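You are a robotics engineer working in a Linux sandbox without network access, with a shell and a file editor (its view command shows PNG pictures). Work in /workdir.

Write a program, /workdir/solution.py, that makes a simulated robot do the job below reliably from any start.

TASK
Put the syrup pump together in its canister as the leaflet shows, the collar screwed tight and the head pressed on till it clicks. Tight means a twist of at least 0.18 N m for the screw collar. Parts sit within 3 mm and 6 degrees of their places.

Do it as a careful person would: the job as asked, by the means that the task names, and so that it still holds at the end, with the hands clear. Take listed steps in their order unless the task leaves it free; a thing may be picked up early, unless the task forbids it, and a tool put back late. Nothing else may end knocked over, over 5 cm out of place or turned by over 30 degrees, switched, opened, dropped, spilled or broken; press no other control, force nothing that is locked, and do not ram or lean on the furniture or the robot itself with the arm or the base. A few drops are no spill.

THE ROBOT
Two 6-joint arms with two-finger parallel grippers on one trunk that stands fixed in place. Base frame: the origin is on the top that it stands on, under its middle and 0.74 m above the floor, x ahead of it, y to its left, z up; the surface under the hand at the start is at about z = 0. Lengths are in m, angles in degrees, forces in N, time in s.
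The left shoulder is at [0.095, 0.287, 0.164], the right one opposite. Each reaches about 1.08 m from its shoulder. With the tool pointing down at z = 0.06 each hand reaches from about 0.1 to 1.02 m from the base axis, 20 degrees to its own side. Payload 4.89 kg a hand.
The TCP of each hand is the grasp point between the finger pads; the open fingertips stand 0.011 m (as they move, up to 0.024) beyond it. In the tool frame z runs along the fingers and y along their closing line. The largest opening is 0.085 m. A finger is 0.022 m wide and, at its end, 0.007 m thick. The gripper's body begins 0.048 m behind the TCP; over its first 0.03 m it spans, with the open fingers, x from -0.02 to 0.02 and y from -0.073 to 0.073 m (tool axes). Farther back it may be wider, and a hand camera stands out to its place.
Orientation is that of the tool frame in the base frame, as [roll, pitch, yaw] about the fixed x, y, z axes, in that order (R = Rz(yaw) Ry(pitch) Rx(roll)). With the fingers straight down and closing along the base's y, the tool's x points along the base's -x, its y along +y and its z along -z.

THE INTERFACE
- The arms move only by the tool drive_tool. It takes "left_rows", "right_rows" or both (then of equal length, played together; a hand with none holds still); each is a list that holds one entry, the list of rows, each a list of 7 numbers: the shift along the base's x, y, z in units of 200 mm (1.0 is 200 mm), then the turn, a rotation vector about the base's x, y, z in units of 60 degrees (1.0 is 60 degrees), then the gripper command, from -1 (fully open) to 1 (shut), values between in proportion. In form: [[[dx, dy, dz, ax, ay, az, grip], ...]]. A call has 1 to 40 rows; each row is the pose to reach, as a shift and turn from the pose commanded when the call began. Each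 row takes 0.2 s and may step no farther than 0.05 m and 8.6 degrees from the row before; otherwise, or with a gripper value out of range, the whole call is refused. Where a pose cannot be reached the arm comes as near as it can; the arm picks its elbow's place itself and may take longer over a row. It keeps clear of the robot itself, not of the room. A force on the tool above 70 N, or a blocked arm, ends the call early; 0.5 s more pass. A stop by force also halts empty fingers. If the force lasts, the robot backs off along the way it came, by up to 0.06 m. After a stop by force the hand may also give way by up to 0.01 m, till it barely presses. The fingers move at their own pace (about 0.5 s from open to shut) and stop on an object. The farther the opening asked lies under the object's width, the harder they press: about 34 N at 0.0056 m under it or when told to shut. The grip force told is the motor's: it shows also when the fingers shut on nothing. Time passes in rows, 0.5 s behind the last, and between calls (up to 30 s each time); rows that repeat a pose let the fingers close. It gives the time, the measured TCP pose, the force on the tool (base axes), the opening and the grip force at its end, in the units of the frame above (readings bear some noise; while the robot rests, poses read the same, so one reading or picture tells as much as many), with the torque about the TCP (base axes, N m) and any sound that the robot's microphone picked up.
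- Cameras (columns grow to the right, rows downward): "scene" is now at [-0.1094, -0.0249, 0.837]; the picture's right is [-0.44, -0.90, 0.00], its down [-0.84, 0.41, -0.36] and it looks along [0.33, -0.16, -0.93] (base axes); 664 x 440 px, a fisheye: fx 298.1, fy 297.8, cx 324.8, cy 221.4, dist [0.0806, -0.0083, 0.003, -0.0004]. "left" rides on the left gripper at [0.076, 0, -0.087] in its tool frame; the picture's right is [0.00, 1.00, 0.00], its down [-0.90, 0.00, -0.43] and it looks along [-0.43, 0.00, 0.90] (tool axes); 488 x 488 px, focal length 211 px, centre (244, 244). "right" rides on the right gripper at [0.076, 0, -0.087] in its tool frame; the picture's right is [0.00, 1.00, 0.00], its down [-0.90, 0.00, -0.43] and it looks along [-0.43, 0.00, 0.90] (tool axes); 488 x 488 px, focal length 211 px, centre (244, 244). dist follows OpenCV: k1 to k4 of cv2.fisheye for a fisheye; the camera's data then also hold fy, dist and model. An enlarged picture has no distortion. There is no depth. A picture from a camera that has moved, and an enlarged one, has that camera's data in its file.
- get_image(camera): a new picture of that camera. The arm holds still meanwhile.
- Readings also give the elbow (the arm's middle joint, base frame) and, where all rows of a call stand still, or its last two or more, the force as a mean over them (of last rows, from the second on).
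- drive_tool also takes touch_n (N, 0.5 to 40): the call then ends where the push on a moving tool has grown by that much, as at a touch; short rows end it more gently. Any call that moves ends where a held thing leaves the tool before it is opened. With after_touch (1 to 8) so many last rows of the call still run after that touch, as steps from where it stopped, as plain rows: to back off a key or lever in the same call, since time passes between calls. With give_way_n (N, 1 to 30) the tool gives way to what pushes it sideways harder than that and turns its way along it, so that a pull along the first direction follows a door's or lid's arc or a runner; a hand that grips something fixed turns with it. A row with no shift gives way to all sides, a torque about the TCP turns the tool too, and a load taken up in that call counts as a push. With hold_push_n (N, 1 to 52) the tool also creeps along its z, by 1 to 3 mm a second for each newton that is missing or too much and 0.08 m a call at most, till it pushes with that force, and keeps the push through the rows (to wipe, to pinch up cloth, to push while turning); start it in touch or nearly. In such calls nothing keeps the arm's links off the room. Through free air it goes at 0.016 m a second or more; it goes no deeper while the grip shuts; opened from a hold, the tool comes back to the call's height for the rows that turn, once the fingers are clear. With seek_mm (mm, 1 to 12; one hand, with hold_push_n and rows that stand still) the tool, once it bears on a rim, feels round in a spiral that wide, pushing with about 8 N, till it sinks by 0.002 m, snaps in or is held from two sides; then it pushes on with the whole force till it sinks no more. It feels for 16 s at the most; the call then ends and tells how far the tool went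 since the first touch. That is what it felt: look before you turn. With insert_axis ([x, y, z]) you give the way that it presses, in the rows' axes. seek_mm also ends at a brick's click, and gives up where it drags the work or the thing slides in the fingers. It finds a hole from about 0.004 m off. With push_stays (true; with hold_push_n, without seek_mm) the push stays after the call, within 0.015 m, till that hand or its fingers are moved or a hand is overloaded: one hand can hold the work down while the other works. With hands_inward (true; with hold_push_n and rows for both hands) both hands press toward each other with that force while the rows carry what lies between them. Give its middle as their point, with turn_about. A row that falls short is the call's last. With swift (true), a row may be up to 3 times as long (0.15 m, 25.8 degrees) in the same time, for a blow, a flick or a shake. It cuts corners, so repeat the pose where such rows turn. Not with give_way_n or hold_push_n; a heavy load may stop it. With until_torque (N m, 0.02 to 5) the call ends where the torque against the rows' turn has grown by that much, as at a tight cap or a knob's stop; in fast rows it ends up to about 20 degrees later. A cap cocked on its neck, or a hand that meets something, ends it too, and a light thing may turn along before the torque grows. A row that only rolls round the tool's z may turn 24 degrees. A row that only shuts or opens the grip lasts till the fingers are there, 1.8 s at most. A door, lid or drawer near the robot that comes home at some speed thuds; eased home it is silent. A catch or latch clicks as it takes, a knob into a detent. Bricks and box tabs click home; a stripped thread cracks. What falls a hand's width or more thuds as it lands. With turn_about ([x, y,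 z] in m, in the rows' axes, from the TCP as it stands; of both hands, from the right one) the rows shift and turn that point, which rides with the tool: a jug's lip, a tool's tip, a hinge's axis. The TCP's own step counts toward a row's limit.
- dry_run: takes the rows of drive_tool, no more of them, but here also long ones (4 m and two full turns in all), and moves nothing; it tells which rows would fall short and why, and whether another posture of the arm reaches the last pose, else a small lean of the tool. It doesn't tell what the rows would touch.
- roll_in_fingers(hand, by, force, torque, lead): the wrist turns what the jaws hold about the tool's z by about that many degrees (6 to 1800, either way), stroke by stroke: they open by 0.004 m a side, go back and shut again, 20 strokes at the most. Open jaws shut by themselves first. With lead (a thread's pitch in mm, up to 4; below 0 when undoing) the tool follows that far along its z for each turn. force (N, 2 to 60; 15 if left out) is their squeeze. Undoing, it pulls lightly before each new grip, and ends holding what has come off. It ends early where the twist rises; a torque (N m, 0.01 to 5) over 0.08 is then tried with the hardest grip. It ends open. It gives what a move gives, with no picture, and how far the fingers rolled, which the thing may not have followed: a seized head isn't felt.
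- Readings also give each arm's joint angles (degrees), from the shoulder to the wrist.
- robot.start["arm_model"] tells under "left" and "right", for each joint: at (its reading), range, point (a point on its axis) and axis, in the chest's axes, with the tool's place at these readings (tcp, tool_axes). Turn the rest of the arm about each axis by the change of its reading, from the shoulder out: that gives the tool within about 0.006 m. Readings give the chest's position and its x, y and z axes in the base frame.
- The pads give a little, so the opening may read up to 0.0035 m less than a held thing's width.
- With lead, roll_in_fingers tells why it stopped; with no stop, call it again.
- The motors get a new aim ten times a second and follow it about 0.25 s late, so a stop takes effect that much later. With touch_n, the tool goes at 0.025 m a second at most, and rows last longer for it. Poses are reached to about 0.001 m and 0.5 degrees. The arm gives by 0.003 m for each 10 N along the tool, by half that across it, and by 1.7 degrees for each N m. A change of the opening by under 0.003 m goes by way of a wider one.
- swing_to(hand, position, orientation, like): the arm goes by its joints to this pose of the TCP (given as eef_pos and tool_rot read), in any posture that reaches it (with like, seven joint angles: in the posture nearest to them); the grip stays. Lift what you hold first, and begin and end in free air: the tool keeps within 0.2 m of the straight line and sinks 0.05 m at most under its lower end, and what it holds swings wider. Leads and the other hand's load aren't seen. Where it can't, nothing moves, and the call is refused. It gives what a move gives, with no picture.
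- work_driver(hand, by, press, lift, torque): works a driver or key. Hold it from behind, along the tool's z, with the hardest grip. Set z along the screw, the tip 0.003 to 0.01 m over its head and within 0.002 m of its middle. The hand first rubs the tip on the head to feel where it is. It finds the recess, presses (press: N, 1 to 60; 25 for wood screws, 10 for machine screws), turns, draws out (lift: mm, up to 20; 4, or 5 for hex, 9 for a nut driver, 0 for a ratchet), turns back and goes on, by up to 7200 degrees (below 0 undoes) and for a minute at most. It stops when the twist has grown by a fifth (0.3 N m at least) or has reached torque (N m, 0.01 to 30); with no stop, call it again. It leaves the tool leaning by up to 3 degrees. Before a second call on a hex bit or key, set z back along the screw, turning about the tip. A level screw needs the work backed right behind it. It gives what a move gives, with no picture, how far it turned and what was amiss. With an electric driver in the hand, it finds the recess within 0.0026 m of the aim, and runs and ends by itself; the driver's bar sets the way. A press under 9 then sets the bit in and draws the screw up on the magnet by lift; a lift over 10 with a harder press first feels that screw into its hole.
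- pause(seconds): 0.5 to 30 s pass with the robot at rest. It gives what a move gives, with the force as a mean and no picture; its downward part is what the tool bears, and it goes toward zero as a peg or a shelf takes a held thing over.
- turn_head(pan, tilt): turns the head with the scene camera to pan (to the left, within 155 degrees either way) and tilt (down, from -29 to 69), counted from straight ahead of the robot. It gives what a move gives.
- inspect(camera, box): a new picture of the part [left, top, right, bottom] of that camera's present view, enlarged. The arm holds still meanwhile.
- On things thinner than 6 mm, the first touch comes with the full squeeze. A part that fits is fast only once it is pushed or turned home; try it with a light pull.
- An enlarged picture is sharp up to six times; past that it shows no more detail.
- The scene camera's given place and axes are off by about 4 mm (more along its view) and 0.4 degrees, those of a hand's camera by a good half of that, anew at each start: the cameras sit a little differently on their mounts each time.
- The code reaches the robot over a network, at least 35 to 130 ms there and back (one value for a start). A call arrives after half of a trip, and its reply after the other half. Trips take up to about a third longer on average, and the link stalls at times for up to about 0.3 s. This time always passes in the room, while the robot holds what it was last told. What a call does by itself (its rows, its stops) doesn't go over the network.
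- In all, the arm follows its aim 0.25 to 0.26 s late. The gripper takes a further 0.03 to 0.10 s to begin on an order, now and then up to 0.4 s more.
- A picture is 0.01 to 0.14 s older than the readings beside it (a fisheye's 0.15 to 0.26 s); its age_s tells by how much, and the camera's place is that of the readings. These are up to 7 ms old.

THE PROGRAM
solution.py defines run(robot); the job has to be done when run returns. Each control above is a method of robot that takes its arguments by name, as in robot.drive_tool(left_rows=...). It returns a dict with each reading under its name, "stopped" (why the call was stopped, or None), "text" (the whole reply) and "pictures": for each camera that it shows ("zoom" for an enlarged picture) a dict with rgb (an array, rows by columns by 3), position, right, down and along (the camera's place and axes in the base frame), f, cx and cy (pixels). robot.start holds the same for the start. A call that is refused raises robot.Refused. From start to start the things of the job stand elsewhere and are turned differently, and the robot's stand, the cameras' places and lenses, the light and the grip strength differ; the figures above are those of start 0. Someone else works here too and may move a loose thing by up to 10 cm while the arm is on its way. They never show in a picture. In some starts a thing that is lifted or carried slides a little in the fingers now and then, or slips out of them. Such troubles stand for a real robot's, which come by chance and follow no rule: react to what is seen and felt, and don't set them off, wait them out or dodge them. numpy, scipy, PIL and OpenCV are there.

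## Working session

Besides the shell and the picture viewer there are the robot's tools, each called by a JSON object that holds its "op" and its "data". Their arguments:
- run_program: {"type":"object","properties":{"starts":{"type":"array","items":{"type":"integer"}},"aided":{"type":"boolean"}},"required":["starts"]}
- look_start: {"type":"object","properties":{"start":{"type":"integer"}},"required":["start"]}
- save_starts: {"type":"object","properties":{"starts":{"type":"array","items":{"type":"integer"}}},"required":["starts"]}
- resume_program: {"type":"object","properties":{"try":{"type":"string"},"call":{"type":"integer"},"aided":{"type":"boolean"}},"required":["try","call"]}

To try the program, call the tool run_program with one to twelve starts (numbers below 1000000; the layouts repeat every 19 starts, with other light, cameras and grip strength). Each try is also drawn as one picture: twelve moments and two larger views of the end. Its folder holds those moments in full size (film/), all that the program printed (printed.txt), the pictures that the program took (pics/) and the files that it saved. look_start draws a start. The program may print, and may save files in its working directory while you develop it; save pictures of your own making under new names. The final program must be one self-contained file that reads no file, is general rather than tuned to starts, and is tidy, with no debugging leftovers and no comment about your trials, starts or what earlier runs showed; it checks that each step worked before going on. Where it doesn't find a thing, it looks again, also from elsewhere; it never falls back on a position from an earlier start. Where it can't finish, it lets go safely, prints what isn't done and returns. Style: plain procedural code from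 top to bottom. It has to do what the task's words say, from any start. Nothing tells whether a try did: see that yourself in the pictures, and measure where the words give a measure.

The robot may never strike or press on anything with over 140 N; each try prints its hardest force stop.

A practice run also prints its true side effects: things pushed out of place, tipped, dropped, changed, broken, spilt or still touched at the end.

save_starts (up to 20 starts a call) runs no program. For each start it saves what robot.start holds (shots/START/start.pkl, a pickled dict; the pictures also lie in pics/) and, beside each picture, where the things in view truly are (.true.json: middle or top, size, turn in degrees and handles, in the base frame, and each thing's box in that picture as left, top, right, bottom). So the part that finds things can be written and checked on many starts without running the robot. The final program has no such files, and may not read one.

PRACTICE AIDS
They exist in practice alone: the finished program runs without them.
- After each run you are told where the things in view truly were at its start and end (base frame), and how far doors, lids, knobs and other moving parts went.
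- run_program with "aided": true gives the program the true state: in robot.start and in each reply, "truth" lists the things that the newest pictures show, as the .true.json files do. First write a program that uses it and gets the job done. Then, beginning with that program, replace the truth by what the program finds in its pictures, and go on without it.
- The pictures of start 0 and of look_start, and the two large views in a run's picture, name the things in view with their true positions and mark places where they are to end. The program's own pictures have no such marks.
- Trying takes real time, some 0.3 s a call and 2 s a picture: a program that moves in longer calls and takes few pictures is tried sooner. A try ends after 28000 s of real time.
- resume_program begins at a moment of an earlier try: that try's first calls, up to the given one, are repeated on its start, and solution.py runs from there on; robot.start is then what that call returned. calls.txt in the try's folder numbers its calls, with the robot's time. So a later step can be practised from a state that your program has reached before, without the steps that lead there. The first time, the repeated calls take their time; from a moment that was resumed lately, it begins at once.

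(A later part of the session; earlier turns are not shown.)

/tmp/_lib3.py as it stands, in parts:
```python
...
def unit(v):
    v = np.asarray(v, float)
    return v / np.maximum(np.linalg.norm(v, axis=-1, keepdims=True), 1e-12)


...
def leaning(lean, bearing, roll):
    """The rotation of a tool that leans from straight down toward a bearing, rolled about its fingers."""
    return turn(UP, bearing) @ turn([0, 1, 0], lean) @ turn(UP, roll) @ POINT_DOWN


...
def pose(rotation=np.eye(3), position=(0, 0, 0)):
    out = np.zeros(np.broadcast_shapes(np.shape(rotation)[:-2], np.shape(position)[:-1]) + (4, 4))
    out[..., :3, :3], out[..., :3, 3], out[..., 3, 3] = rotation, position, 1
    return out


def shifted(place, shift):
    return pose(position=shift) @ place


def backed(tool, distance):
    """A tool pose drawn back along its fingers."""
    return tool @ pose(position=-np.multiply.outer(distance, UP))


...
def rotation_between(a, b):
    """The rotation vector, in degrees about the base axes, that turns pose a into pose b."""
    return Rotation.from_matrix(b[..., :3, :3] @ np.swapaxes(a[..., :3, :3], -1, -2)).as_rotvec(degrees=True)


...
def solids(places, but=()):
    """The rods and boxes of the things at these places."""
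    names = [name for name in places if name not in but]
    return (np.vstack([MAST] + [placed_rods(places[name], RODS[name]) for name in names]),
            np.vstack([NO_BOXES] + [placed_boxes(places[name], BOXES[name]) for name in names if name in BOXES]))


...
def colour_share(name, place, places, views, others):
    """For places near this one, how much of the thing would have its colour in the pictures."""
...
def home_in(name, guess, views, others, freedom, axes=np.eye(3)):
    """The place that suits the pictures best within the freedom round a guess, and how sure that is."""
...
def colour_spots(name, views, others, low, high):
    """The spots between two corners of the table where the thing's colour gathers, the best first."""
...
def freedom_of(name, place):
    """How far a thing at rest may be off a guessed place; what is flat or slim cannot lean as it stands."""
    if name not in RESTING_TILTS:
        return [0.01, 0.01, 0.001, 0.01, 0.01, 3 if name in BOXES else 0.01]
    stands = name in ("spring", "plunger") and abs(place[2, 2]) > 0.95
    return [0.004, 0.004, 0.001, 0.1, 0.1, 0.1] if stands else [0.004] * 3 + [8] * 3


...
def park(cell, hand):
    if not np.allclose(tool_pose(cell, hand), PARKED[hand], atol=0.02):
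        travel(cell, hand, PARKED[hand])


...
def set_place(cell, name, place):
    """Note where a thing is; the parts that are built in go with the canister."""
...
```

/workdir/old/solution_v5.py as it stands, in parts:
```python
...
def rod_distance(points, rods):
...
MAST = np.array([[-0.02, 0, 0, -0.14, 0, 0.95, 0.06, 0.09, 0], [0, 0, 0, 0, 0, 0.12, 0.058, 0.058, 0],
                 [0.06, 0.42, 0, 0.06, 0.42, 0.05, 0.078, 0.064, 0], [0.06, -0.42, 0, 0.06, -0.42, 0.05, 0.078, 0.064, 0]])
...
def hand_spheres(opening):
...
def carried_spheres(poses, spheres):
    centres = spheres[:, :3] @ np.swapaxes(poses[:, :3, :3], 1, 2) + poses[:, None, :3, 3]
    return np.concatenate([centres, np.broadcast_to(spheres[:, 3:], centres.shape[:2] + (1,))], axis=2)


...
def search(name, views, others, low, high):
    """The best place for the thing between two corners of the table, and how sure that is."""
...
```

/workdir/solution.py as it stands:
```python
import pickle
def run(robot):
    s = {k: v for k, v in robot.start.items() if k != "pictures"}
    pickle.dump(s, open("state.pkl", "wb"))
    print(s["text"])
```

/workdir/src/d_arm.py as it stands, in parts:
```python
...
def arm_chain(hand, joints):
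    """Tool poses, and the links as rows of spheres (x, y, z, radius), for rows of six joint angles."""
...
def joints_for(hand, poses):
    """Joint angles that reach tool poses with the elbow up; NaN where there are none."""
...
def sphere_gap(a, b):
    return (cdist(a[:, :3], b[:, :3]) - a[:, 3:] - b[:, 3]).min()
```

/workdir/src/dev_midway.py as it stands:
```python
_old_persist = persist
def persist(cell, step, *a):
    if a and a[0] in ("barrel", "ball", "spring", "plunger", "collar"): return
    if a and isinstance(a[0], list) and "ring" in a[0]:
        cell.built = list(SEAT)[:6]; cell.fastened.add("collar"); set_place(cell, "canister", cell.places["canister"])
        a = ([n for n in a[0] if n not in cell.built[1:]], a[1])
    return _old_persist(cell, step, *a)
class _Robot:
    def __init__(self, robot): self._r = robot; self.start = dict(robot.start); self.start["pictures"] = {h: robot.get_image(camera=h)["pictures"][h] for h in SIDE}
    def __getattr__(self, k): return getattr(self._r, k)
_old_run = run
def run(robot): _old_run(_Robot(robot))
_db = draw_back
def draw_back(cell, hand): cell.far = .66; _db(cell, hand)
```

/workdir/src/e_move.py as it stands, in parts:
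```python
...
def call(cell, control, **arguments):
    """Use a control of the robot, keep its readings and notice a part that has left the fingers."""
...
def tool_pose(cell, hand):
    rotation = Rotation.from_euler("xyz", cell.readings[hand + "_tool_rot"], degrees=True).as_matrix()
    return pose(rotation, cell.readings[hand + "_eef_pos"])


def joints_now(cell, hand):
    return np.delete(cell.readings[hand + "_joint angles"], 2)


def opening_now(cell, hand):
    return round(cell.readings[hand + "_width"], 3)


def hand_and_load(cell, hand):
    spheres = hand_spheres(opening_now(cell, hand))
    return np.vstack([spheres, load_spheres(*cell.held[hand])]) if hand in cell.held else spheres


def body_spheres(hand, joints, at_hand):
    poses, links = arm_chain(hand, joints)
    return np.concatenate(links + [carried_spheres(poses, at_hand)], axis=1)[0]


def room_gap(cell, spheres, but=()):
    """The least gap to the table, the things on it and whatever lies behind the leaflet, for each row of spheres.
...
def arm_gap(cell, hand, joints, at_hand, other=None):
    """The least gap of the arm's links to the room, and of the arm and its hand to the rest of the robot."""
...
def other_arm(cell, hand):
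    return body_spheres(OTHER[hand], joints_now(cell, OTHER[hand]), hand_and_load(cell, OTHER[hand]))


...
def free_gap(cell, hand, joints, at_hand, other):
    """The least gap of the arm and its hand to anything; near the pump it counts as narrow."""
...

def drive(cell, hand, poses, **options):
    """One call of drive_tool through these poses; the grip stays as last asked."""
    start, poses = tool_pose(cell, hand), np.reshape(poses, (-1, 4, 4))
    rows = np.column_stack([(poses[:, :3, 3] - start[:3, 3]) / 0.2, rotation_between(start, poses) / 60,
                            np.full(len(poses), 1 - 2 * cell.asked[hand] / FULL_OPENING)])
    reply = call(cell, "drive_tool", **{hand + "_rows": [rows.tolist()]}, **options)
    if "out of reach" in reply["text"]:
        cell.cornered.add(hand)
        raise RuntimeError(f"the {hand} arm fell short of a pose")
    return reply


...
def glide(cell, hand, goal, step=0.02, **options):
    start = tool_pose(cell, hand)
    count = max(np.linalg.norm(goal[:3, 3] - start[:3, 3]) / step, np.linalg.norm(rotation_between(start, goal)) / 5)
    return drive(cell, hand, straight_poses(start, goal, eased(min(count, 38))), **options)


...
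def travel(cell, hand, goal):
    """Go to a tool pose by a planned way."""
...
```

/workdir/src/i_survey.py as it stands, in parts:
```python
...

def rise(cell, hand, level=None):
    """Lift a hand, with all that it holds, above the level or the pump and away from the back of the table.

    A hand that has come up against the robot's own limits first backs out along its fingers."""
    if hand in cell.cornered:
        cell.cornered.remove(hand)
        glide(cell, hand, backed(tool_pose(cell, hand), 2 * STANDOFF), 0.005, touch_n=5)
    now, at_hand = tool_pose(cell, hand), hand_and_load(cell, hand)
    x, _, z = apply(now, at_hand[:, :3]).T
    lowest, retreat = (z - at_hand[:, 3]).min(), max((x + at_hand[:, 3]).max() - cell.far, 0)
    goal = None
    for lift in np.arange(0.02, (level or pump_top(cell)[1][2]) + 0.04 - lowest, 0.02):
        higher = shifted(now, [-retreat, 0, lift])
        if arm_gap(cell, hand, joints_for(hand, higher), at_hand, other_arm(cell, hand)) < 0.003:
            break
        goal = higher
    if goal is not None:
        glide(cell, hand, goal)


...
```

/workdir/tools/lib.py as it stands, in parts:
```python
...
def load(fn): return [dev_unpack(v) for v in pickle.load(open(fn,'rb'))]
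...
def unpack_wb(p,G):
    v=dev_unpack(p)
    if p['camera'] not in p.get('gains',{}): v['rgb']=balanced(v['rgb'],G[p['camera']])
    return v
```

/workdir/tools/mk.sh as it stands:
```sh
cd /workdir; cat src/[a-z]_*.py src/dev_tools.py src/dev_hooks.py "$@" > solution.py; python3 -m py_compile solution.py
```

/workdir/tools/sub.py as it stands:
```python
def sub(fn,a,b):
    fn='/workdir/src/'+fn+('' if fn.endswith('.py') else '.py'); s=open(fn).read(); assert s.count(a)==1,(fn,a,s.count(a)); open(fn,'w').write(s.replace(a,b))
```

{"op": "resume_program", "data": {"try": "051_start147", "call": 356}}

```text
start 147: the program ran to its end; ended at 767 s after 0 calls; force stops 0; side effects: none; picture: runs/052_start147/film.png
truly, at the start (base frame, m): syrup canister middle [0.374, -0.066, 0.072], turned 128.0 degrees; pump barrel middle [0.318, 0.275, 0.023], turned -127.0 degrees; steel spring middle [0.208, 0.163, 0.029], turned -59.0 degrees; pump plunger middle [0.23, 0.091, 0.038], turned -82.0 degrees; portion ring middle [0.359, -0.194, 0.007], turned 22.0 degrees; screw collar middle [0.305, -0.29, 0.025], turned 44.0 degrees; pump head middle [0.216, -0.227, 0.015], turned 129.0 degrees; parts board middle [0.317, 0.264, 0.042], turned -86.0 degrees; leaflet middle [0.625, -0.062, 0.133], turned -87.0 degrees; parts board middle [0.302, -0.351, 0.017], turned -107.0 degrees
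truly, at the end (base frame, m): syrup canister middle [0.374, -0.066, 0.072], turned 123.0 degrees; pump barrel middle [0.374, -0.066, 0.093], turned -40.0 degrees; pump plunger middle [0.374, -0.066, 0.172], turned 177.0 degrees; portion ring middle [0.374, -0.066, 0.169], turned -100.0 degrees; screw collar middle [0.374, -0.066, 0.146], turned -169.0 degrees; pump head middle [0.216, -0.227, 0.015], turned 129.0 degrees; parts board middle [0.317, 0.264, 0.042], turned -86.0 degrees; leaflet middle [0.625, -0.062, 0.133], turned -87.0 degrees
time: 766.8
left_eef_pos: [0.4187, 0.5493, 0.4199]
left_tool_rot: [-180.0, 0.2, 180.0]
left_force: [-0.8, 0.0, 0.0]
left_ft_torque: [-0.01, -0.03, 0.0]
left_width: 0.0283
left_gripper_force: 0.1
left_joint angles: [-40.5, -17.1, 0.0, 93.6, 76.7, 89.9, -40.5]
left_elbow: [-0.0301, 0.3342, 0.5702]
right_eef_pos: [0.3046, 0.0355, 0.3231]
right_tool_rot: [-137.1, 23.5, -134.3]
right_force: [0.1, -0.1, -0.1]
right_ft_torque: [-0.02, 0.0, -0.02]
right_width: 0.041
right_gripper_force: 0.0
right_joint angles: [66.8, 4.2, 0.0, 101.5, 108.1, 137.8, 29.4]
right_elbow: [0.0681, -0.3889, 0.5872]
right hand out of reach, approached as far as the arm can: row 2 (row 2: the arm would meet the other arm; short by 0.003 m and 2.0 degrees)
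right joints allow a turn about the tool's z of: [140.0, -200.0]
chest position: [-0.0, -0.0001, 0.164]
chest axes: [[1.0, 0.0, 0.0], [0.0, 1.0, 0.0], [0.0, 0.0, 1.0]]
head pan, tilt: [15.6, 43.0]
```

```bash
cd /workdir && cat > src/dev_t.py <<'E'

import pickle
def run(robot):
    np.set_printoptions(precision=3, suppress=True)
    cell = SimpleNamespace(robot=robot, readings=dict(robot.start), places={}, held={}, far=.7, farthest_part=0)
    hand = "right"; now = tool_pose(cell, hand); at_hand = hand_and_load(cell, hand); other = other_arm(cell, hand)
    print("gap now", sphere_gap(body_spheres(hand, joints_now(cell, hand), at_hand), other))
    first = True
    for d in [-now[:3, 2], now[:3, 2], UP, -UP, [1, 0, 0], [-1, 0, 0], [0, 1, 0], [0, -1, 0]]:
        rows = [[*(np.array(d) * s / .2), 0, 0, 0, 0] for s in np.arange(.005, .1, .005)]
        r = robot.dry_run(right_rows=[rows])
        if first: print({k: v for k, v in r.items() if k != "pictures"}); first = False
        print(d, r["text"][:300])
E
cat src/[a-z]_*.py src/dev_t.py > solution.py
```

```text
(no output)
```

{"op": "resume_program", "data": {"try": "051_start147", "call": 356}}

```text
start 147: the program ran to its end; ended at 768 s after 8 calls; force stops 0; side effects: none; picture: runs/053_start147/film.png
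truly, at the start (base frame, m): syrup canister middle [0.374, -0.066, 0.072], turned 128.0 degrees; pump barrel middle [0.318, 0.275, 0.023], turned -127.0 degrees; steel spring middle [0.208, 0.163, 0.029], turned -59.0 degrees; pump plunger middle [0.23, 0.091, 0.038], turned -82.0 degrees; portion ring middle [0.359, -0.194, 0.007], turned 22.0 degrees; screw collar middle [0.305, -0.29, 0.025], turned 44.0 degrees; pump head middle [0.216, -0.227, 0.015], turned 129.0 degrees; parts board middle [0.317, 0.264, 0.042], turned -86.0 degrees; leaflet middle [0.625, -0.062, 0.133], turned -87.0 degrees; parts board middle [0.302, -0.351, 0.017], turned -107.0 degrees
truly, at the end (base frame, m): syrup canister middle [0.374, -0.066, 0.072], turned 123.0 degrees; pump plunger middle [0.374, -0.066, 0.172], turned 177.0 degrees; portion ring middle [0.374, -0.066, 0.169], turned -100.0 degrees; screw collar middle [0.374, -0.066, 0.146], turned -169.0 degrees; pump head middle [0.216, -0.227, 0.015], turned 129.0 degrees; parts board middle [0.317, 0.264, 0.042], turned -86.0 degrees; leaflet middle [0.625, -0.062, 0.133], turned -87.0 degrees
gap now 0.035059214333961516
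{'stopped': None, 'text': 'right hand would fall short: row 1, 2, 3, 4, 5, 6, 7, 8, 9, 10, 11, 12, 13, 14, 15, 16, 17, 18, 19 (row 1: the arm would meet the other arm; short by 0.005 m and 0.0 degrees; no clear posture reaches the last pose from here; it does with the tool turned by [10.0, 10.0, 6.0] degrees about the base axes)', 'right hand would fall short': 'row 1, 2, 3, 4, 5, 6, 7, 8, 9, 10, 11, 12, 13, 14, 15, 16, 17, 18, 19 (row 1: the arm would meet the other arm; short by 0.005 m and 0.0 degrees; no clear posture reaches the last pose from here; it does with the tool turned by [10.0, 10.0, 6.0] degrees about the base axes)'}
[-0.691  0.266  0.672] right hand would fall short: row 1, 2, 3, 4, 5, 6, 7, 8, 9, 10, 11, 12, 13, 14, 15, 16, 17, 18, 19 (row 1: the arm would meet the other arm; short by 0.005 m and 0.0 degrees; no clear posture reaches the last pose from here; it does with the tool turned by [10.0, 10.0, 6.0] degrees about the base ax
[ 0.691 -0.266 -0.672] every row is in reach
[0. 0. 1.] right hand would fall short: row 1, 2, 3, 4, 5, 6, 7, 8, 9, 10, 11, 12, 13, 14, 15, 16, 17, 18, 19 (row 1: the arm would meet the other arm; short by 0.005 m and 0.0 degrees; another posture of the arm reaches the last pose)
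[-0. -0. -1.] every row is in reach
[1, 0, 0] every row is in reach
[-1, 0, 0] right hand would fall short: row 1, 2, 3, 4, 5, 6, 7, 8, 9, 10, 11, 12, 13, 14, 15, 16, 17, 18, 19 (row 1: the arm would meet the other arm; short by 0.005 m and 0.0 degrees; another posture of the arm reaches the last pose)
[0, 1, 0] right hand would fall short: row 1, 2, 3, 4, 5, 6, 7, 8, 9, 10, 11, 12, 13, 14, 15, 16, 17, 18, 19 (row 1: the arm would meet the other arm; short by 0.005 m and 0.0 degrees; no clear posture reaches the last pose from here; it does with the tool turned by [-10.0, 21.0, -19.0] degrees about the base
[0, -1, 0] every row is in reach
```

```bash
cd /workdir && cat > src/dev_t.py <<'E'

import pickle, re
def run(robot):
    np.set_printoptions(precision=3, suppress=True)
    cell = SimpleNamespace(robot=robot, readings=dict(robot.start), places={}, held={}, far=.7, farthest_part=0, asked={h: robot.start[h + "_width"] for h in SIDE}, cornered=set(), bumps=0)
    glide(cell, "right", shifted(tool_pose(cell, "right"), [0.02, -.1, .08]))
    rng = np.random.default_rng(1); out = []
    for left, right in ((PARKED["left"], [.4, -.1, .42]), (pose(POINT_DOWN, [.35, .05, .35]), [.42, -.4, .42]), (pose(leaning(60, 90, 0), [.35, .12, .33]), [.42, -.3, .42])):
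        travel(cell, "right", pose(POINT_DOWN, right)); travel(cell, "left", left)
        hand = "right"; now = tool_pose(cell, hand); at_hand = hand_and_load(cell, hand); other = other_arm(cell, hand); j0 = joints_now(cell, hand)
        n = 0
        while n < 110:
            goal = pose(leaning(rng.uniform(0, 70), rng.uniform(0, 360), rng.uniform(0, 360)), rng.uniform([.05, -.45, .03], [.55, .35, .5]))
            j = joints_for(hand, goal)[0]
            if np.isnan(j).any() or arm_gap(cell, hand, j, at_hand, other) > 0.02: continue
            J = np.linspace(j0, j, 41)[1:]; poses = arm_chain(hand, J)[0]
            if not np.abs(joints_for(hand, poses) - J).max() < 1: continue
            rows = np.column_stack([(poses[:, :3, 3] - now[:3, 3]) / 0.2, rotation_between(now, poses) / 60, np.zeros(40)])
            try: r = robot.dry_run(right_rows=[rows.tolist()])["text"]
            except robot.Refused as e: r = "REFUSED " + str(e)
            out.append((J, joints_now(cell, "left"), opening_now(cell, "right"), opening_now(cell, "left"), r)); n += 1
    pickle.dump(out, open("dry.pkl", "wb"))
E
cat src/[a-z]_*.py src/dev_t.py > solution.py; grep -n "^def solids" -A14 src/*.py | head -30
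```

```text
src/c_shapes.py:67:def solids(places, but=()):
src/c_shapes.py-68-    """The rods and boxes of the things at these places."""
src/c_shapes.py-69-    names = [name for name in places if name not in but]
src/c_shapes.py-70-    return (np.vstack([MAST] + [placed_rods(places[name], RODS[name]) for name in names]),
src/c_shapes.py-71-            np.vstack([NO_BOXES] + [placed_boxes(places[name], BOXES[name]) for name in names if name in BOXES]))
src/c_shapes.py-72-
src/c_shapes.py-73-
src/c_shapes.py-74-def load_spheres(name, place):
src/c_shapes.py-75-    spheres = []
src/c_shapes.py-76-    for rod in placed_rods(place, RODS[name]):
src/c_shapes.py-77-        count = int(np.linalg.norm(rod[3:6] - rod[:3]) / 0.012) + 1
src/c_shapes.py-78-        spheres += [[*(rod[:3] + (rod[3:6] - rod[:3]) * (k + 0.5) / count), max(rod[6:8])] for k in range(count)]
src/c_shapes.py-79-    return np.array(spheres)
src/c_shapes.py-80-
src/c_shapes.py-81-
```

{"op": "resume_program", "data": {"try": "051_start147", "call": 356}}

```text
start 147: the program ran to its end; ended at 829 s after 337 calls; force stops 0; side effects: none; picture: runs/054_start147/film.png
truly, at the start (base frame, m): syrup canister middle [0.374, -0.066, 0.072], turned 128.0 degrees; pump barrel middle [0.318, 0.275, 0.023], turned -127.0 degrees; steel spring middle [0.208, 0.163, 0.029], turned -59.0 degrees; pump plunger middle [0.23, 0.091, 0.038], turned -82.0 degrees; portion ring middle [0.359, -0.194, 0.007], turned 22.0 degrees; screw collar middle [0.305, -0.29, 0.025], turned 44.0 degrees; pump head middle [0.216, -0.227, 0.015], turned 129.0 degrees; parts board middle [0.317, 0.264, 0.042], turned -86.0 degrees; leaflet middle [0.625, -0.062, 0.133], turned -87.0 degrees;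 parts board middle [0.302, -0.351, 0.017], turned -107.0 degrees
truly, at the end (base frame, m): syrup canister middle [0.374, -0.066, 0.072], turned 123.0 degrees; pump plunger middle [0.374, -0.066, 0.172], turned 177.0 degrees; portion ring middle [0.374, -0.066, 0.169], turned -100.0 degrees; screw collar middle [0.374, -0.066, 0.146], turned -169.0 degrees; pump head middle [0.216, -0.227, 0.015], turned 129.0 degrees; parts board middle [0.317, 0.264, 0.042], turned -86.0 degrees; leaflet middle [0.625, -0.062, 0.133], turned -87.0 degrees; parts board middle [0.302, -0.351, 0.017], turned -107.0 degrees
```

```bash
cd /workdir && cp old/solution_v5.py solution.py && cat > /tmp/d1.py <<'E'
import sys,re; sys.path.insert(0,'/workdir/tools')
from lib import *
from collections import defaultdict
D=pickle.load(open('/workdir/runs/054_start147/dry.pkl','rb'))
names='base shoulder upper elbow fore w1 w2 w3 hand'.split()
def parts(hand,j,o):
    p,l=arm_chain(hand,j); return [x[0] for x in l]+[carried_spheres(p,hand_spheres(o))[0]]
R=defaultdict(list)
for J,jl,o,ol,t in D:
    m=re.search(r'\(row (\d+): ([^;]*);',t)
    if not m: R[t[:30],''].append(0); continue
    k=int(m[1])-1; why=m[2]; L=parts('left',jl,ol)
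    def gaps(j):
        P=parts('right',j,o); G={}
        if 'other arm' in why:
            for a in range(9):
                for b in range(9): G[names[a]+'-'+names[b]]=sphere_gap(P[a],L[b])
        else:
            for a in range(2,9):
                for i in range(4): G[names[a]+f'-mast{i}']=(rod_distance(P[a][:,:3],MAST[i:i+1])-P[a][:,3]).min()
                G[names[a]+'-table']=(P[a][:,2]-P[a][:,3]).min()+(0 if 'top' in why or 'floor' in why else 1)
            for a in range(5,9):
                for b in range(3): G[names[a]+'-own'+names[b]]=sphere_gap(P[a],P[b])
            G['hand-ownfore']=sphere_gap(P[8],P[4])
        key=min(G,key=G.get); return key,G[key]
    key,g=gaps(J[k]); R[why,key].append((round(g*1000),round(1000*gaps(J[max(k-1,0)])[1])))
for k in sorted(R): print(k,len(R[k]),sorted(R[k],reverse=True)[:8])
E
python3 /tmp/d1.py
```

```text
('every row is in reach', '') 112 [0, 0, 0, 0, 0, 0, 0, 0]
('joint 3 at its end (1 is at the shoulder)', 'elbow-mast0') 1 [(5, 12)]
('joint 3 at its end (1 is at the shoulder)', 'hand-ownfore') 2 [(78, 79), (72, 73)]
('joint 6 at its end (1 is at the shoulder)', 'elbow-mast0') 7 [(63, 68), (43, 48), (38, 44), (28, 38), (23, 28), (-63, -53), (-78, -76)]
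('joint 6 at its end (1 is at the shoulder)', 'hand-mast0') 1 [(62, 77)]
('joint 6 at its end (1 is at the shoulder)', 'hand-ownfore') 5 [(70, 71), (69, 70), (57, 58), (55, 57), (52, 54)]
('joint 6 at its end (1 is at the shoulder)', 'upper-mast3') 8 [(82, 82), (82, 82), (82, 82), (82, 82), (82, 82), (82, 82), (82, 82), (82, 82)]
('joint 6 at its end (1 is at the shoulder)', 'w2-mast0') 4 [(50, 58), (42, 53), (24, 33), (9, 11)]
('joint 6 at its end (1 is at the shoulder)', 'w3-mast0') 2 [(-39, -30), (-53, -42)]
('the arm would meet the other arm', 'fore-hand') 1 [(-20, -1)]
('the arm would meet the other arm', 'hand-elbow') 4 [(27, 37), (22, 28), (17, 30), (9, 15)]
('the arm would meet the other arm', 'hand-hand') 15 [(16, 2), (-1, 10), (-22, -13), (-25, -21), (-25, -22), (-34, -26), (-35, -43), (-36, -35)]
('the arm would meet the other arm', 'hand-shoulder') 7 [(4, 20), (2, 20), (1, 18), (0, 20), (-2, 9), (-9, -1), (-18, -8)]
('the arm would meet the other arm', 'hand-upper') 14 [(22, 32), (17, 26), (15, 27), (11, 24), (9, 25), (5, 14), (3, 16), (3, 13)]
('the arm would meet the other arm', 'hand-w2') 11 [(5, 5), (-7, 7), (-11, 7), (-13, -2), (-18, 1), (-21, -3), (-24, -14), (-26, -9)]
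('the arm would meet the other arm', 'hand-w3') 12 [(-12, -2), (-15, -4), (-17, -3), (-18, -15), (-19, -16), (-24, -15), (-26, -10), (-32, -14)]
('the arm would meet the other arm', 'w1-hand') 1 [(-28, -5)]
('the arm would meet the other arm', 'w1-w2') 1 [(-30, -13)]
('the arm would meet the other arm', 'w2-elbow') 9 [(66, 74), (20, 29), (17, 27), (10, 15), (6, 14), (3, 9), (1, 15), (-5, 7)]
('the arm would meet the other arm', 'w2-hand') 20 [(1, 16), (-2, 4), (-3, 1), (-7, 6), (-8, -2), (-9, 3), (-11, 2), (-12, 0)]
('the arm would meet the other arm', 'w2-shoulder') 1 [(-15, -5)]
('the arm would meet the other arm', 'w2-upper') 3 [(27, 38), (-19, -7), (-21, -17)]
('the arm would meet the other arm', 'w2-w2') 12 [(-9, -15), (-14, -2), (-14, -4), (-15, 6), (-21, -10), (-23, -6), (-23, -11), (-25, -10)]
('the arm would meet the other arm', 'w2-w3') 8 [(2, 8), (-8, 7), (-11, -2), (-12, -2), (-13, 2), (-15, -30), (-29, -9), (-34, -13)]
('the arm would meet the other arm', 'w3-elbow') 7 [(18, 34), (18, 27), (13, 24), (11, 24), (10, 22), (2, 8), (-10, 8)]
('the arm would meet the other arm', 'w3-hand') 16 [(-2, 4), (-3, 4), (-7, -7), (-9, 4), (-11, 8), (-14, 7), (-16, -4), (-17, -15)]
('the arm would meet the other arm', 'w3-upper') 7 [(24, 42), (-13, 1), (-14, 1), (-14, 0), (-17, -2), (-19, -10), (-20, -6)]
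('the arm would meet the other arm', 'w3-w2') 8 [(-15, 2), (-19, -5), (-26, -11), (-27, -6), (-29, -7), (-30, -7), (-31, -43), (-33, -27)]
('the arm would meet the other arm', 'w3-w3') 3 [(-7, -1), (-17, -2), (-21, 2)]
("the arm would meet the robot's body", 'elbow-mast0') 7 [(7, 18), (2, 5), (-25, -19), (-55, -51), (-64, -60), (-90, -88), (-99, -100)]
("the arm would meet the robot's body", 'hand-mast0') 1 [(-58, -47)]
("the arm would meet the robot's body", 'hand-ownbase') 5 [(24, 28), (11, 22), (10, 19), (2, 12), (1, 10)]
("the arm would meet the robot's body", 'hand-ownshoulder') 9 [(16, 24), (7, 20), (7, 17), (5, 9), (4, 15), (3, 14), (3, 13), (-1, 9)]
("the arm would meet the robot's body", 'w2-mast0') 3 [(-44, -32), (-82, -64), (-86, -67)]
("the arm would meet the robot's body", 'w3-mast0') 3 [(-5, -6), (-34, -38), (-62, -46)]
```

```bash
cd /workdir && python3 - <<'E'
exec(open('tools/sub.py').read())
sub('e_move','''def body_spheres(hand, joints, at_hand):
    poses, links = arm_chain(hand, joints)
''','''def body_spheres(hand, joints, at_hand):
    """An arm as an obstacle to the other one; the robot keeps a wider berth round the upper arm and the elbow."""
    poses, links = arm_chain(hand, joints)
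    for link in links[2:4]:
        link[..., 3] += 0.02
''')
sub('e_move','''def drive(cell, hand, poses, **options):
    """One call of drive_tool through these poses; the grip stays as last asked."""
    start, poses = tool_pose(cell, hand), np.reshape(poses, (-1, 4, 4))
    rows = np.column_stack([(poses[:, :3, 3] - start[:3, 3]) / 0.2, rotation_between(start, poses) / 60,
                            np.full(len(poses), 1 - 2 * cell.asked[hand] / FULL_OPENING)])
    reply = call(cell, "drive_tool", **{hand + "_rows": [rows.tolist()]}, **options)
''','''def rows_for(cell, hand, poses):
    """The rows that lead through these poses, as an argument of a call; the grip stays as last asked."""
    start, poses = tool_pose(cell, hand), np.reshape(poses, (-1, 4, 4))
    rows = np.column_stack([(poses[:, :3, 3] - start[:3, 3]) / 0.2, rotation_between(start, poses) / 60,
                            np.full(len(poses), 1 - 2 * cell.asked[hand] / FULL_OPENING)])
    return {hand + "_rows": [rows.tolist()]}


def drive(cell, hand, poses, **options):
    reply = call(cell, "drive_tool", **rows_for(cell, hand, poses), **options)
''')
sub('i_survey','''def rise(cell, hand, level=None):
    """Lift a hand, with all that it holds, above the level or the pump and away from the back of the table.

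    A hand that has come up against the robot's own limits first backs out along its fingers."""
    if hand in cell.cornered:
        cell.cornered.remove(hand)
        glide(cell, hand, backed(tool_pose(cell, hand), 2 * STANDOFF), 0.005, touch_n=5)
''','''def back_out(cell, hand):
    """Free a hand that has come up against the robot's own limits: back along its fingers, or else by the freest way."""
    now, at_hand, other = tool_pose(cell, hand), hand_and_load(cell, hand), other_arm(cell, hand)
    headings = unit([-now[:3, 2], *filter(any, product((-1, 0, 1), repeat=3))])
    ways = [shifted(now, np.outer([0.02, 0.04, 0.06, 0.08], heading)) for heading in headings]
    gaps = np.array([free_gap(cell, hand, joints_for(hand, way), at_hand, other) for way in ways])
    for k in [0, *np.argsort(-gaps)]:
        if gaps[k] > 0 and "fall short" not in call(cell, "dry_run", **rows_for(cell, hand, ways[k]))["text"]:
            glide(cell, hand, ways[k][-1], 0.005, touch_n=5)
            return


def rise(cell, hand, level=None):
    """Lift a hand, with all that it holds, above the level or the pump and away from the back of the table."""
    if hand in cell.cornered:
        cell.cornered.remove(hand)
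        back_out(cell, hand)
''')
E
cat > src/dev_t.py <<'E'

_db2 = draw_back
def draw_back(cell, hand):
    if hand == "right":
        cell.far = .7; cell.asked["right"] = .041; cell.places["canister"] = pose(position=[.374, -.066, 0]); cell.built = list(SEAT)[:7]; set_place(cell, "canister", cell.places["canister"])
        print(tool_pose(cell, hand)[:3, 3] * 1000); cell.cornered.add(hand); rise(cell, hand, .25); print(tool_pose(cell, hand)[:3, 3] * 1000); park(cell, hand)
        cell.built = ["canister"]; cell.places.clear(); cell.handled.add("ring")
E
bash tools/mk.sh src/dev_midway.py src/dev_t.py; ls runs | tail -32 | head -14; tail -30 runs/045_start113/calls.txt | head -12; cat runs/046*/printed.txt | head; head -3 runs/046*/calls.txt; head -5 runs/046*/log.txt
```

```text
047_start124
047_start125
047_start133
048_start126
048_start127
048_start128
048_start129
048_start130
048_start131
048_start132
049_start134
049_start135
049_start136
049_start137
407 867.9 s inspect
408 872.4 s drive_tool
409 872.4 s inspect
410 872.5 s inspect
411 881.7 s drive_tool
412 884.7 s drive_tool
413 884.8 s inspect
414 887.4 s drive_tool
415 887.5 s inspect
416 889.3 s inspect
417 897.3 s drive_tool
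418 901.0 s drive_tool
Trouble: the right arm fell short of a pose.
Trouble: the right arm fell short of a pose.
Trouble: the right arm fell short of a pose.
Trouble: the ring slipped out of the fingers.
The pump is put together; its head sits 0.5 mm and 1.2 degrees off.
1 3.2 s drive_tool
2 5.6 s drive_tool
3 9.0 s drive_tool
   3   844 survey
  33   867     find_between ['find_on_table'] leaflet 0.57 at [616.5 -17.9   0.3] tilt 0.0 err [   3.5    0.1 -132.7] ttilt 0
  33   867     find_between ['find_on_table'] canister 0.44 at [241.5 -55.5  70.8] tilt 0.0 err [-4.5  2.5 -1.2] ttilt 0 dyaw -38.0
  33   867 calibrate right
  43   896     mount [0.8 0.8 3.4] at [245.5 -57.8  70.3] tilt 0.0 err [-0.5  0.2 -1.7] ttilt 0 dyaw -38.0 [56.2 57.2 57.8 54.9 51.8]
```

{"op": "resume_program", "data": {"try": "051_start147", "call": 356}}

```text
start 147: the program ran to its end; ended at 2099 s after 761 calls; force stops 0; side effects: none; picture: runs/055_start147/film.png
truly, at the start (base frame, m): syrup canister middle [0.374, -0.066, 0.072], turned 128.0 degrees; pump barrel middle [0.318, 0.275, 0.023], turned -127.0 degrees; steel spring middle [0.208, 0.163, 0.029], turned -59.0 degrees; pump plunger middle [0.23, 0.091, 0.038], turned -82.0 degrees; portion ring middle [0.359, -0.194, 0.007], turned 22.0 degrees; screw collar middle [0.305, -0.29, 0.025], turned 44.0 degrees; pump head middle [0.216, -0.227, 0.015], turned 129.0 degrees; parts board middle [0.317, 0.264, 0.042], turned -86.0 degrees; leaflet middle [0.625, -0.062, 0.133], turned -87.0 degrees; parts board middle [0.302, -0.351, 0.017], turned -107.0 degrees
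truly, at the end (base frame, m): syrup canister middle [0.374, -0.066, 0.072], turned 123.0 degrees; pump plunger middle [0.374, -0.066, 0.172], turned 177.0 degrees; portion ring middle [0.374, -0.066, 0.169], turned -100.0 degrees; screw collar middle [0.374, -0.066, 0.146], turned -169.0 degrees; pump head middle [0.216, -0.227, 0.015], turned 129.0 degrees
[304.6  35.5 323.1]
[349.9 -10.  316.1]
Trouble: not found: canister.
Trouble: not found: canister, plunger, ring, collar, spring, ball.
Trouble: not found: canister, plunger, ring, collar, spring, ball.
Trouble: not found: canister, plunger, ring, collar, spring, ball.
Trouble: not found: canister, plunger, ring, collar, spring, ball.
Trouble: not found: canister, plunger, ring, collar, spring, ball.
Trouble: not found: canister, plunger, ring, collar, spring, ball.
Trouble: not found: canister, plunger, ring, collar, spring, ball.
Trouble: not found: canister, plunger, ring, collar, spring, ball.
Trouble: not found: canister, plunger, ring, collar, spring, ball.
Trouble: not found: canister, plunger, ring, collar, spring, ball.
Trouble: not found: canister, plunger, ring, collar, spring, ball.
Giving up, as the step failed again and again. Not done: barrel, ball, spring, plunger, collar, ring, head.
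```

```bash
cd /workdir && cp old/solution_v5.py solution.py; grep -E "canister" runs/055_start147/log.txt | cut -c1-170 | head -14; cat src/h_find.py | sed -n 1,218p; sed -n 20,28p src/f_see.py
```

```text
  33   797     find_between ['find_on_table'] canister 0.10 at [259.  663.   69.9] tilt 0.0
  65   834     find_between ['find_on_table'] canister 0.10 at [367.  665.6  69.3] tilt 0.0
  65   834   TROUBLE not found: canister ['survey']
  96   862     find_between ['find_on_table'] canister 0.10 at [257.7 666.4  68.9] tilt 0.0
 128   924     find_between ['find_on_table'] canister 0.09 at [388.6 664.9  71.3] tilt 0.0
 128   924   TROUBLE not found: canister, plunger, ring, collar, spring, ball ['survey']
 159   981     find_between ['find_on_table'] canister 0.09 at [256.7 660.4  72. ] tilt 0.0
 191  1036     find_between ['find_on_table'] canister 0.08 at [388.1 664.7  70.5] tilt 0.0
 191  1036   TROUBLE not found: canister, plunger, ring, collar, spring, ball ['survey']
 222  1092     find_between ['find_on_table'] canister 0.10 at [258.  663.9  69.5] tilt 0.0
 254  1148     find_between ['find_on_table'] canister 0.10 at [367.  664.6  70.7] tilt 0.0
 254  1148   TROUBLE not found: canister, plunger, ring, collar, spring, ball ['survey']
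 285  1205     find_between ['find_on_table'] canister 0.10 at [129.4 659.1  72.7] tilt 0.0
 317  1260     find_between ['find_on_table'] canister 0.10 at [365.5 665.2  70.5] tilt 0.0


# ---------------------------------------------------------------- finding things in pictures

MATERIAL = {"leaflet": "white", "canister": "white", "tube board": "green", "pin board": "green", "head": "orange",
            "plunger": "blue", "ring": "yellow", "barrel": "white", "collar": "black", "spring": "wire", "ball": "mirror"}
RESTING_TILTS = {"barrel": (85, 180), "spring": (0, 90), "plunger": (0, 95), "collar": (0, 90, 180), "ring": (0, 90),
                 "head": (0, 75, 180, -75)}


def ramp(values, none, full):
    return np.clip((values - none) / (full - none), 0, 1)


def square(reach):
    return np.ones((2 * max(round(reach), 1) + 1,) * 2, np.uint8)


def material_map(rgb, mm, material):
    """How much each pixel looks like the material, from 0 to 1; mm is a millimetre in pixels."""
    logs = np.log(blurred(rgb, 0.8) + 12)
    r, g, b = np.moveaxis(logs, 2, 0)
    red, yellow = r - g, g - b
    if material == "blue":
        return ramp(b - r, 0.25, 0.45)
    if material == "orange":
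        return ramp(red - 0.4 * yellow, 0.13, 0.22)
    if material == "yellow":
        return ramp(yellow - 1.3 * red, 0.1, 0.25) * ramp(yellow, 0.22, 0.35)
    green = ramp(yellow - 1.3 * red, 0.07, 0.13) * ramp(red, 0.04, 0) * ramp(b - r, 0.35, 0.25)
    if material == "green":
        return green
    grey = ramp(abs(r - b), 0.3, 0.17) * (1 - green)
    if material in ("white", "black"):
        return grey * ramp(g - np.median(g[::4, ::4]), *((0, 0.25) if material == "white" else (-0.1, -0.6)))
    if material == "mirror":
        corners = cv2.cornerMinEigenVal(blurred(g, 0.6 * mm), len(square(4 * mm)))
        return ramp(mm * np.sqrt(np.abs(corners)), 0, 0.35)
    contrast = cv2.morphologyEx(logs, cv2.MORPH_GRADIENT, square(1.3 * mm)).max(-1)
    shine = grey * ramp(g - cv2.blur(g, square(15 * mm).shape), -0.05, 0.15)
    return cv2.morphologyEx(ramp(contrast, 0.15, 0.45) * shine, cv2.MORPH_CLOSE, square(3.5 * mm))


def likeness(view, name, points):
    """How much the picture looks like a thing's material at these points."""
    material = MATERIAL[name]
    if material not in view:
        view[material] = cv2.convertScaleAbs(material_map(view["rgb"], view["pixels per mm"], material), alpha=255)
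    return sample(view[material], project(view, points)) / 255


@lru_cache(maxsize=None)
def probes(name):
    """Points spread over the part of a thing that shows its colour."""
    if name in BOXES:
        middle, x, y, z, half = BOXES[name][0]
        return np.array([middle + i * half[0] * x + j * half[1] * y + half[2] * z
                         for i in np.linspace(-0.95, 0.95, 6) for j in np.linspace(-0.95, 0.95, 6)])
    points = []
    for rod in lathe((11, 12, 78, 78, 0), (113, 124, 63, 35, 0)) if name == "canister" else RODS[name]:
        u, v = across(unit(rod[3:6] - rod[:3]))
        count = int(np.linalg.norm(rod[3:6] - rod[:3]) / 0.003 + rod[6] / 0.002)
        for k, share in enumerate(np.linspace(0.05, 0.95, count)):
            radius = 0.82 * (rod[6] + share * (rod[7] - rod[6]))
            points.append(rod[:3] + share * (rod[3:6] - rod[:3]) + radius * (np.cos(2.4 * k) * u + np.sin(2.4 * k) * v))
    return np.array(points)


def size_of(name):
    return np.linalg.norm(probes(name) - probes(name).mean(0), axis=1).mean()


def colour_share(name, place, places, views, others):
    """For places near this one, how much of the thing would have its colour in the pictures."""
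    total, count = np.zeros(len(places)), 0.2 * len(probes(name))
    for view in views:
        points = probes(name)[shows(view, apply(place, probes(name)), others)]
        if len(points):
            total += likeness(view, name, apply(places, points)).sum(1)
            count += len(points)
    return total / count


def edge_maps(view, shrink):
    """For eight directions, how near each pixel of the shrunk picture is to an edge that runs that way."""
    key = ("directions", shrink)
    if key not in view:
        image = cv2.resize(blurred(view["rgb"], 0.75), None, fx=1 / shrink, fy=1 / shrink, interpolation=cv2.INTER_AREA)
        doubled = -sum((right + 1j * down) ** 2 for down, right in map(np.gradient, edge_colours(image)))
        strength, angle = ramp(np.sqrt(np.abs(doubled)), 1.5 * shrink ** 0.4, 6 * shrink ** 0.4), np.angle(doubled)
        maps = [(255 * strength * ramp(np.cos(angle - k * np.pi / 4), 0.6, 0.92)).astype(np.uint8) for k in range(8)]
        view[key] = np.dstack([cv2.GaussianBlur(cv2.dilate(one, np.ones((3, 3))), (0, 0), 1.3) for one in maps])
    return view[key]


def edge_share(name, place, places, views, others, slack):
    """For places near this one, how much of the thing's outline would lie within the slack of an edge."""
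    total, count = np.zeros(len(places)), 10
    for view in views:
        points, tangents = outline(name, place, view["eye"][:3, 3], size_of(name) / 6)
        shown = shows(view, points, others)
        if shown.sum() > 3:
            points, tangents = points[shown], tangents[shown]
            shrink = 1.5 ** max(round(np.log(slack / pixel_size(view, points.mean(0)) / 3) / np.log(1.5)), 0)
            maps = edge_maps(view, shrink)
            right, down = (project(view, points + 0.001 * tangents) - project(view, points)).T
            pixels = (project(view, apply(places @ np.linalg.inv(place), points)) + 0.5) / shrink
            columns, rows = np.moveaxis(np.clip(pixels, 0, [maps.shape[1] - 1, maps.shape[0] - 1]).astype(int), 2, 0)
            total += maps[rows, columns, np.round(np.arctan2(down, right) * 8 / np.pi).astype(int) % 8].sum(1) / 255
            count += len(points)
    return total / count


def best_of(name, place, places, views, others, slack):
    worth = edge_share(name, place, places, views, others, slack) * (0.2 + colour_share(name, place, places, views, others))
    return worth.max(), places[worth.argmax()]


def home_in(name, guess, views, others, freedom, axes=np.eye(3)):
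    """The place that suits the pictures best within the freedom round a guess, and how sure that is."""
    random, place = np.random.default_rng(0), guess
    slack = max(max(freedom[:3]) / 2, 0.002)
    for narrowing in (1, 0.6, 0.3):
        steps = random.normal(0, narrowing * np.array(freedom), (800, 6)) * np.linspace(0, 1, 800)[:, None] ** 0.2
        steps = steps @ np.kron(np.eye(2), axes).T
        if name != "head" and name not in BOXES:
            steps[:, 3:] -= np.outer(steps[:, 3:] @ place[:3, 2], place[:3, 2])
        places = moved(place, steps * [1, 1, 1, *np.radians([1, 1, 1])], apply(place, probes(name).mean(0)))
        place = best_of(name, place, places, views, others, slack * narrowing ** 0.5)[1]
    place, agreed = fit(name, place, views, others, np.geomspace(slack, 0.001, 5), freedom, axes)
    return place, agreed * (0.2 + colour_share(name, place, place[None], views, others)[0])


def colour_at(name, grid, views, others):
    """How much each point of a grid has the thing's colour in the pictures that show it."""
    rods, boxes = others
    values = np.array([likeness(view, name, grid) for view in views])
    likely, shown = values.max(0) > 0.3, np.zeros(values.shape, bool)
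    likely[likely] = box_distance(grid[likely], boxes) > (0.03 if name in BOXES else 0.003)
    others = (rods + [0, 0, 0, 0, 0, 0, 0.003, 0.003, -1], boxes)
    for k, view in enumerate(views):
        shown[k][likely] = np.concatenate([shows(view, part, others, 0.004) for part in np.array_split(grid[likely], 9)])
    return (values * shown).sum(0) / (shown.sum(0) + 0.7)


def floor_grid(xs, ys, others):
    """A grid of points that lie on the table or on a board."""
    grid = np.stack(np.meshgrid(xs, ys, BOARD_TOP / 2), -1)[:, :, 0]
    plates = others[1][others[1][:, 0, 2] < BOARD_TOP]
    grid[..., 2] = TABLE + BOARD_TOP * (box_distance(grid.reshape(-1, 3), plates) < 0.003).reshape(grid.shape[:2])
    return grid


def colour_spots(name, views, others, low, high):
    """The spots between two corners of the table where the thing's colour gathers, the best first."""
    size = size_of(name)
    heights = {"canister": [0.118], "leaflet": [0.133], "plunger": [0.013, 0.042]}.get(name, [0.012, 0.027])
    step = np.clip(size / 5, 0.003, 0.01)
    grid = np.stack(np.meshgrid(np.arange(low[0], high[0], step), np.arange(low[1], high[1], step), heights), -1)
    worth = colour_at(name, grid, views, others) ** 2
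    if name not in BOXES:
        worth = cv2.morphologyEx(worth, cv2.MORPH_TOPHAT, square(1.3 * RODS[name][:, 6].max() / step + 0.5))
    worth, spots = np.atleast_3d(cv2.GaussianBlur(worth, (0, 0), 0.4 * size / step)), []
    least = max(0.002, 0.2 * worth.max())
    while len(spots) < 6 and worth.max() > least:
        spots.append(grid[np.unravel_index(worth.argmax(), worth.shape)])
        worth[np.linalg.norm((grid - spots[-1])[..., :2], axis=-1) < 1.2 * size + 0.005] = 0
    return spots


def resting_guesses(name, spot, views, others):
    """For each way that the thing can rest, its best places round a spot, as (worth, place)."""
    slack = np.clip(size_of(name) / 12, 0.002, 0.008)
    steps = np.arange(-0.7 * size_of(name) - 0.003, 0.7 * size_of(name) + 0.003, 1.3 * slack)
    middles = floor_grid(spot[0] + steps, spot[1] + steps, others).reshape(-1, 3)
    rims = np.zeros((1, 3)) if name in BOXES else load_rims(name)
    guesses = []
    for tilt in RESTING_TILTS.get(name, [0]):
        yaws = range(0, 360, 8) if tilt % 180 or name == "head" else range(-44, 45, 4) if name in BOXES else [0]
        rotations = turn(UP, np.array(yaws)) @ turn([1, 0, 0], tilt)
        places = np.array([pose(r, middles - [*(r @ probes(name).mean(0))[:2], (rims @ r[2]).min()]) for r in rotations])
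        shares = colour_share(name, places[0, len(middles) // 2], places.reshape(-1, 4, 4), views, others)
        shares = shares.reshape(places.shape[:2])
        found = [best_of(name, row[share.argmax()], row[share >= 0.7 * shares.max()], views, others, slack)
                 for row, share in zip(places, shares) if share.max() >= 0.8 * shares.max()]
        found.sort(key=lambda one: -one[0])
        unlike = [one for one in found if np.linalg.norm(rotation_between(one[1], found[0][1])) > 45]
        guesses += found[:1] + unlike[:1]
    if "board" in name:
        return [(guesses[0][0], guesses[0][1] @ pose(turn(UP, angle))) for angle in range(0, 360, 90)]
    return guesses


def freedom_of(name, place):
    """How far a thing at rest may be off a guessed place; what is flat or slim cannot lean as it stands."""
    if name not in RESTING_TILTS:
        return [0.01, 0.01, 0.001, 0.01, 0.01, 3 if name in BOXES else 0.01]
    stands = name in ("spring", "plunger") and abs(place[2, 2]) > 0.95
    return [0.004, 0.004, 0.001, 0.1, 0.1, 0.1] if stands else [0.004] * 3 + [8] * 3


def is_covered(name, place, others):
    """Whether a thing at this place would reach well into or under something else."""
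    points, above = apply(place, probes(name)), place[:3, 3] + 2 * UP
    return np.mean(rods_hide(points, above, others[0]) | boxes_hide(points, above, others[1])) > 0.3


def search(name, views, others, low, high):
    """The best place for the thing between two corners of the table, and how sure that is."""
    spots = colour_spots(name, views, others, low, high)
    guesses = [(worth, place) for spot in spots for worth, place in resting_guesses(name, spot, views, others)
               if not is_covered(name, place, others)]
    guesses.sort(key=lambda one: -one[0])
    found = [home_in(name, place, views, others, freedom_of(name, place))
             for worth, place in guesses[:5] if worth > 0.6 * guesses[0][0]]
    return max(found, key=lambda one: one[1], default=(None, 0.0))


    return rods, np.vstack(boxes)


def all_but(cell, *names):
    """The solids of all other things, the held ones too."""
    carried = {name: tool_pose(cell, hand) @ in_hand for hand, (name, in_hand) in cell.held.items()}
    return solids({**cell.places, **carried}, names)
```

```bash
cd /workdir && ls -la runs/055_start147/ && cat src/dev_tools.py && cat > /tmp/d2.py <<'E'
import sys; sys.path.insert(0,'/workdir/tools')
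from lib import *
P=pickle.load(open('/workdir/runs/055_start147/views.pkl','rb'))[:8]
pickle.dump(P,open('/tmp/v147.pkl','wb'))
G=P[-1]['gains']; np.set_printoptions(precision=3); print(G)
V=[unpack_wb(p,G) for p in P[:4]]
others=solids({'leaflet':P[-1]['places']['leaflet']})
sp=colour_spots('canister',V,others,[-.02,-.665],[.72,.665]); print(sp)
T=pose(position=[.374,-.066,-.001])
print(home_in('canister',T,V,others,freedom_of('canister',T)), colour_share('canister',T,T[None],V,others))
ims=[np.hstack([v['rgb'],np.dstack([v['white']]*3)]) for v in V]
cv2.imwrite('/tmp/show.png',cv2.resize(np.vstack(ims),None,fx=.4,fy=.4,interpolation=cv2.INTER_AREA)[...,::-1])
E
python3 /tmp/d2.py
```

```text
total 144312
drwxr-xr-x   4 agent agent      4096 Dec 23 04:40 .
drwxr-xr-x 173 agent agent      4096 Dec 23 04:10 ..
-rw-r--r--   1 agent agent     24062 Jan  1  1970 calls.txt
drwxr-xr-x   2 agent agent      4096 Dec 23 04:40 film
-rw-r--r--   1 agent agent   1296333 Jan  1  1970 film.png
-rw-r--r--   1 agent agent     18222 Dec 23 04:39 log.txt
drwxr-xr-x   2 agent agent     36864 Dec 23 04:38 pics
-rw-r--r--   1 agent agent       915 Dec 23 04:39 printed.txt
-rw-r--r--   1 agent agent    104604 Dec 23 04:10 solution.py
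-rw-r--r--   1 agent agent 146262605 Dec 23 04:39 views.pkl


import pickle, time as _time
np.set_printoptions(precision=1, suppress=True, linewidth=170)
DEV = {"views": [], "n": 0}
def dev_draw(view, items):
    im = np.clip(view["rgb"], 0, 255).astype(np.uint8).copy()
    for name, place in items:
        P, _ = outline(name, place, view["eye"][:3, 3], 3 * pixel_size(view, place[:3, 3]))
        P = P[shows(view, P, (MAST, NO_BOXES))]
        for u in project(view, P):
            im[int(u[1] + .5), int(u[0] + .5)] = (255, 0, 255) if name != "head" else (0, 255, 255)
    return im
def dev_sheet(ims, cols, fn, size=None):
    if size: ims = [cv2.resize(i, (size, size * i.shape[0] // i.shape[1]), interpolation=cv2.INTER_AREA) for i in ims]
    h = max(i.shape[0] for i in ims); w = max(i.shape[1] for i in ims)
    M = np.zeros((h * ((len(ims) + cols - 1) // cols), w * cols, 3), np.uint8)
    for i, im in enumerate(ims): M[i // cols * h:i // cols * h + im.shape[0], i % cols * w:i % cols * w + im.shape[1]] = im
    cv2.imwrite(fn, M[..., ::-1])
def dev_pack(view):
    v = {k: x for k, x in view.items() if k in ("camera", "given", "eye", "f", "centre", "robot", "tag", "pixels per mm")}
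    v["png"] = cv2.imencode(".png", np.clip(view["rgb"], 0, 255).astype(np.uint8))[1]
    return v
def dev_unpack(v):
    v = dict(v); v["rgb"] = cv2.imdecode(v.pop("png"), 1)
    v.setdefault("pixels per mm", v["f"] / 1000 / (v["eye"][2, 3] if v["tag"] == "wide" else .24)); return v
def dev_pose(p): return f"pos {p[:3, 3] * 1000} z {np.degrees(p[:3, 2])}"
def dev_along(axis, p):
    u, v = across(unit(axis)); return pose(np.stack([u, v, unit(axis)], 1), p)
LOG = []
{'left': array([1.01 , 1.   , 0.987]), 'right': array([1.078, 1.   , 0.962])}
[array([ 0.55 , -0.055,  0.118]), array([0.54 , 0.045, 0.118]), array([ 0.56 , -0.155,  0.118]), array([0.24 , 0.615, 0.118]), array([0.15 , 0.655, 0.118]), array([ 0.58 , -0.255,  0.118])]
(array([[ 1.   ,  0.   ,  0.   ,  0.378],
       [-0.   ,  1.   ,  0.   , -0.066],
       [-0.   , -0.   ,  1.   , -0.003],
       [ 0.   ,  0.   ,  0.   ,  1.   ]]), np.float64(0.31862012695552544)) [0.681]
```

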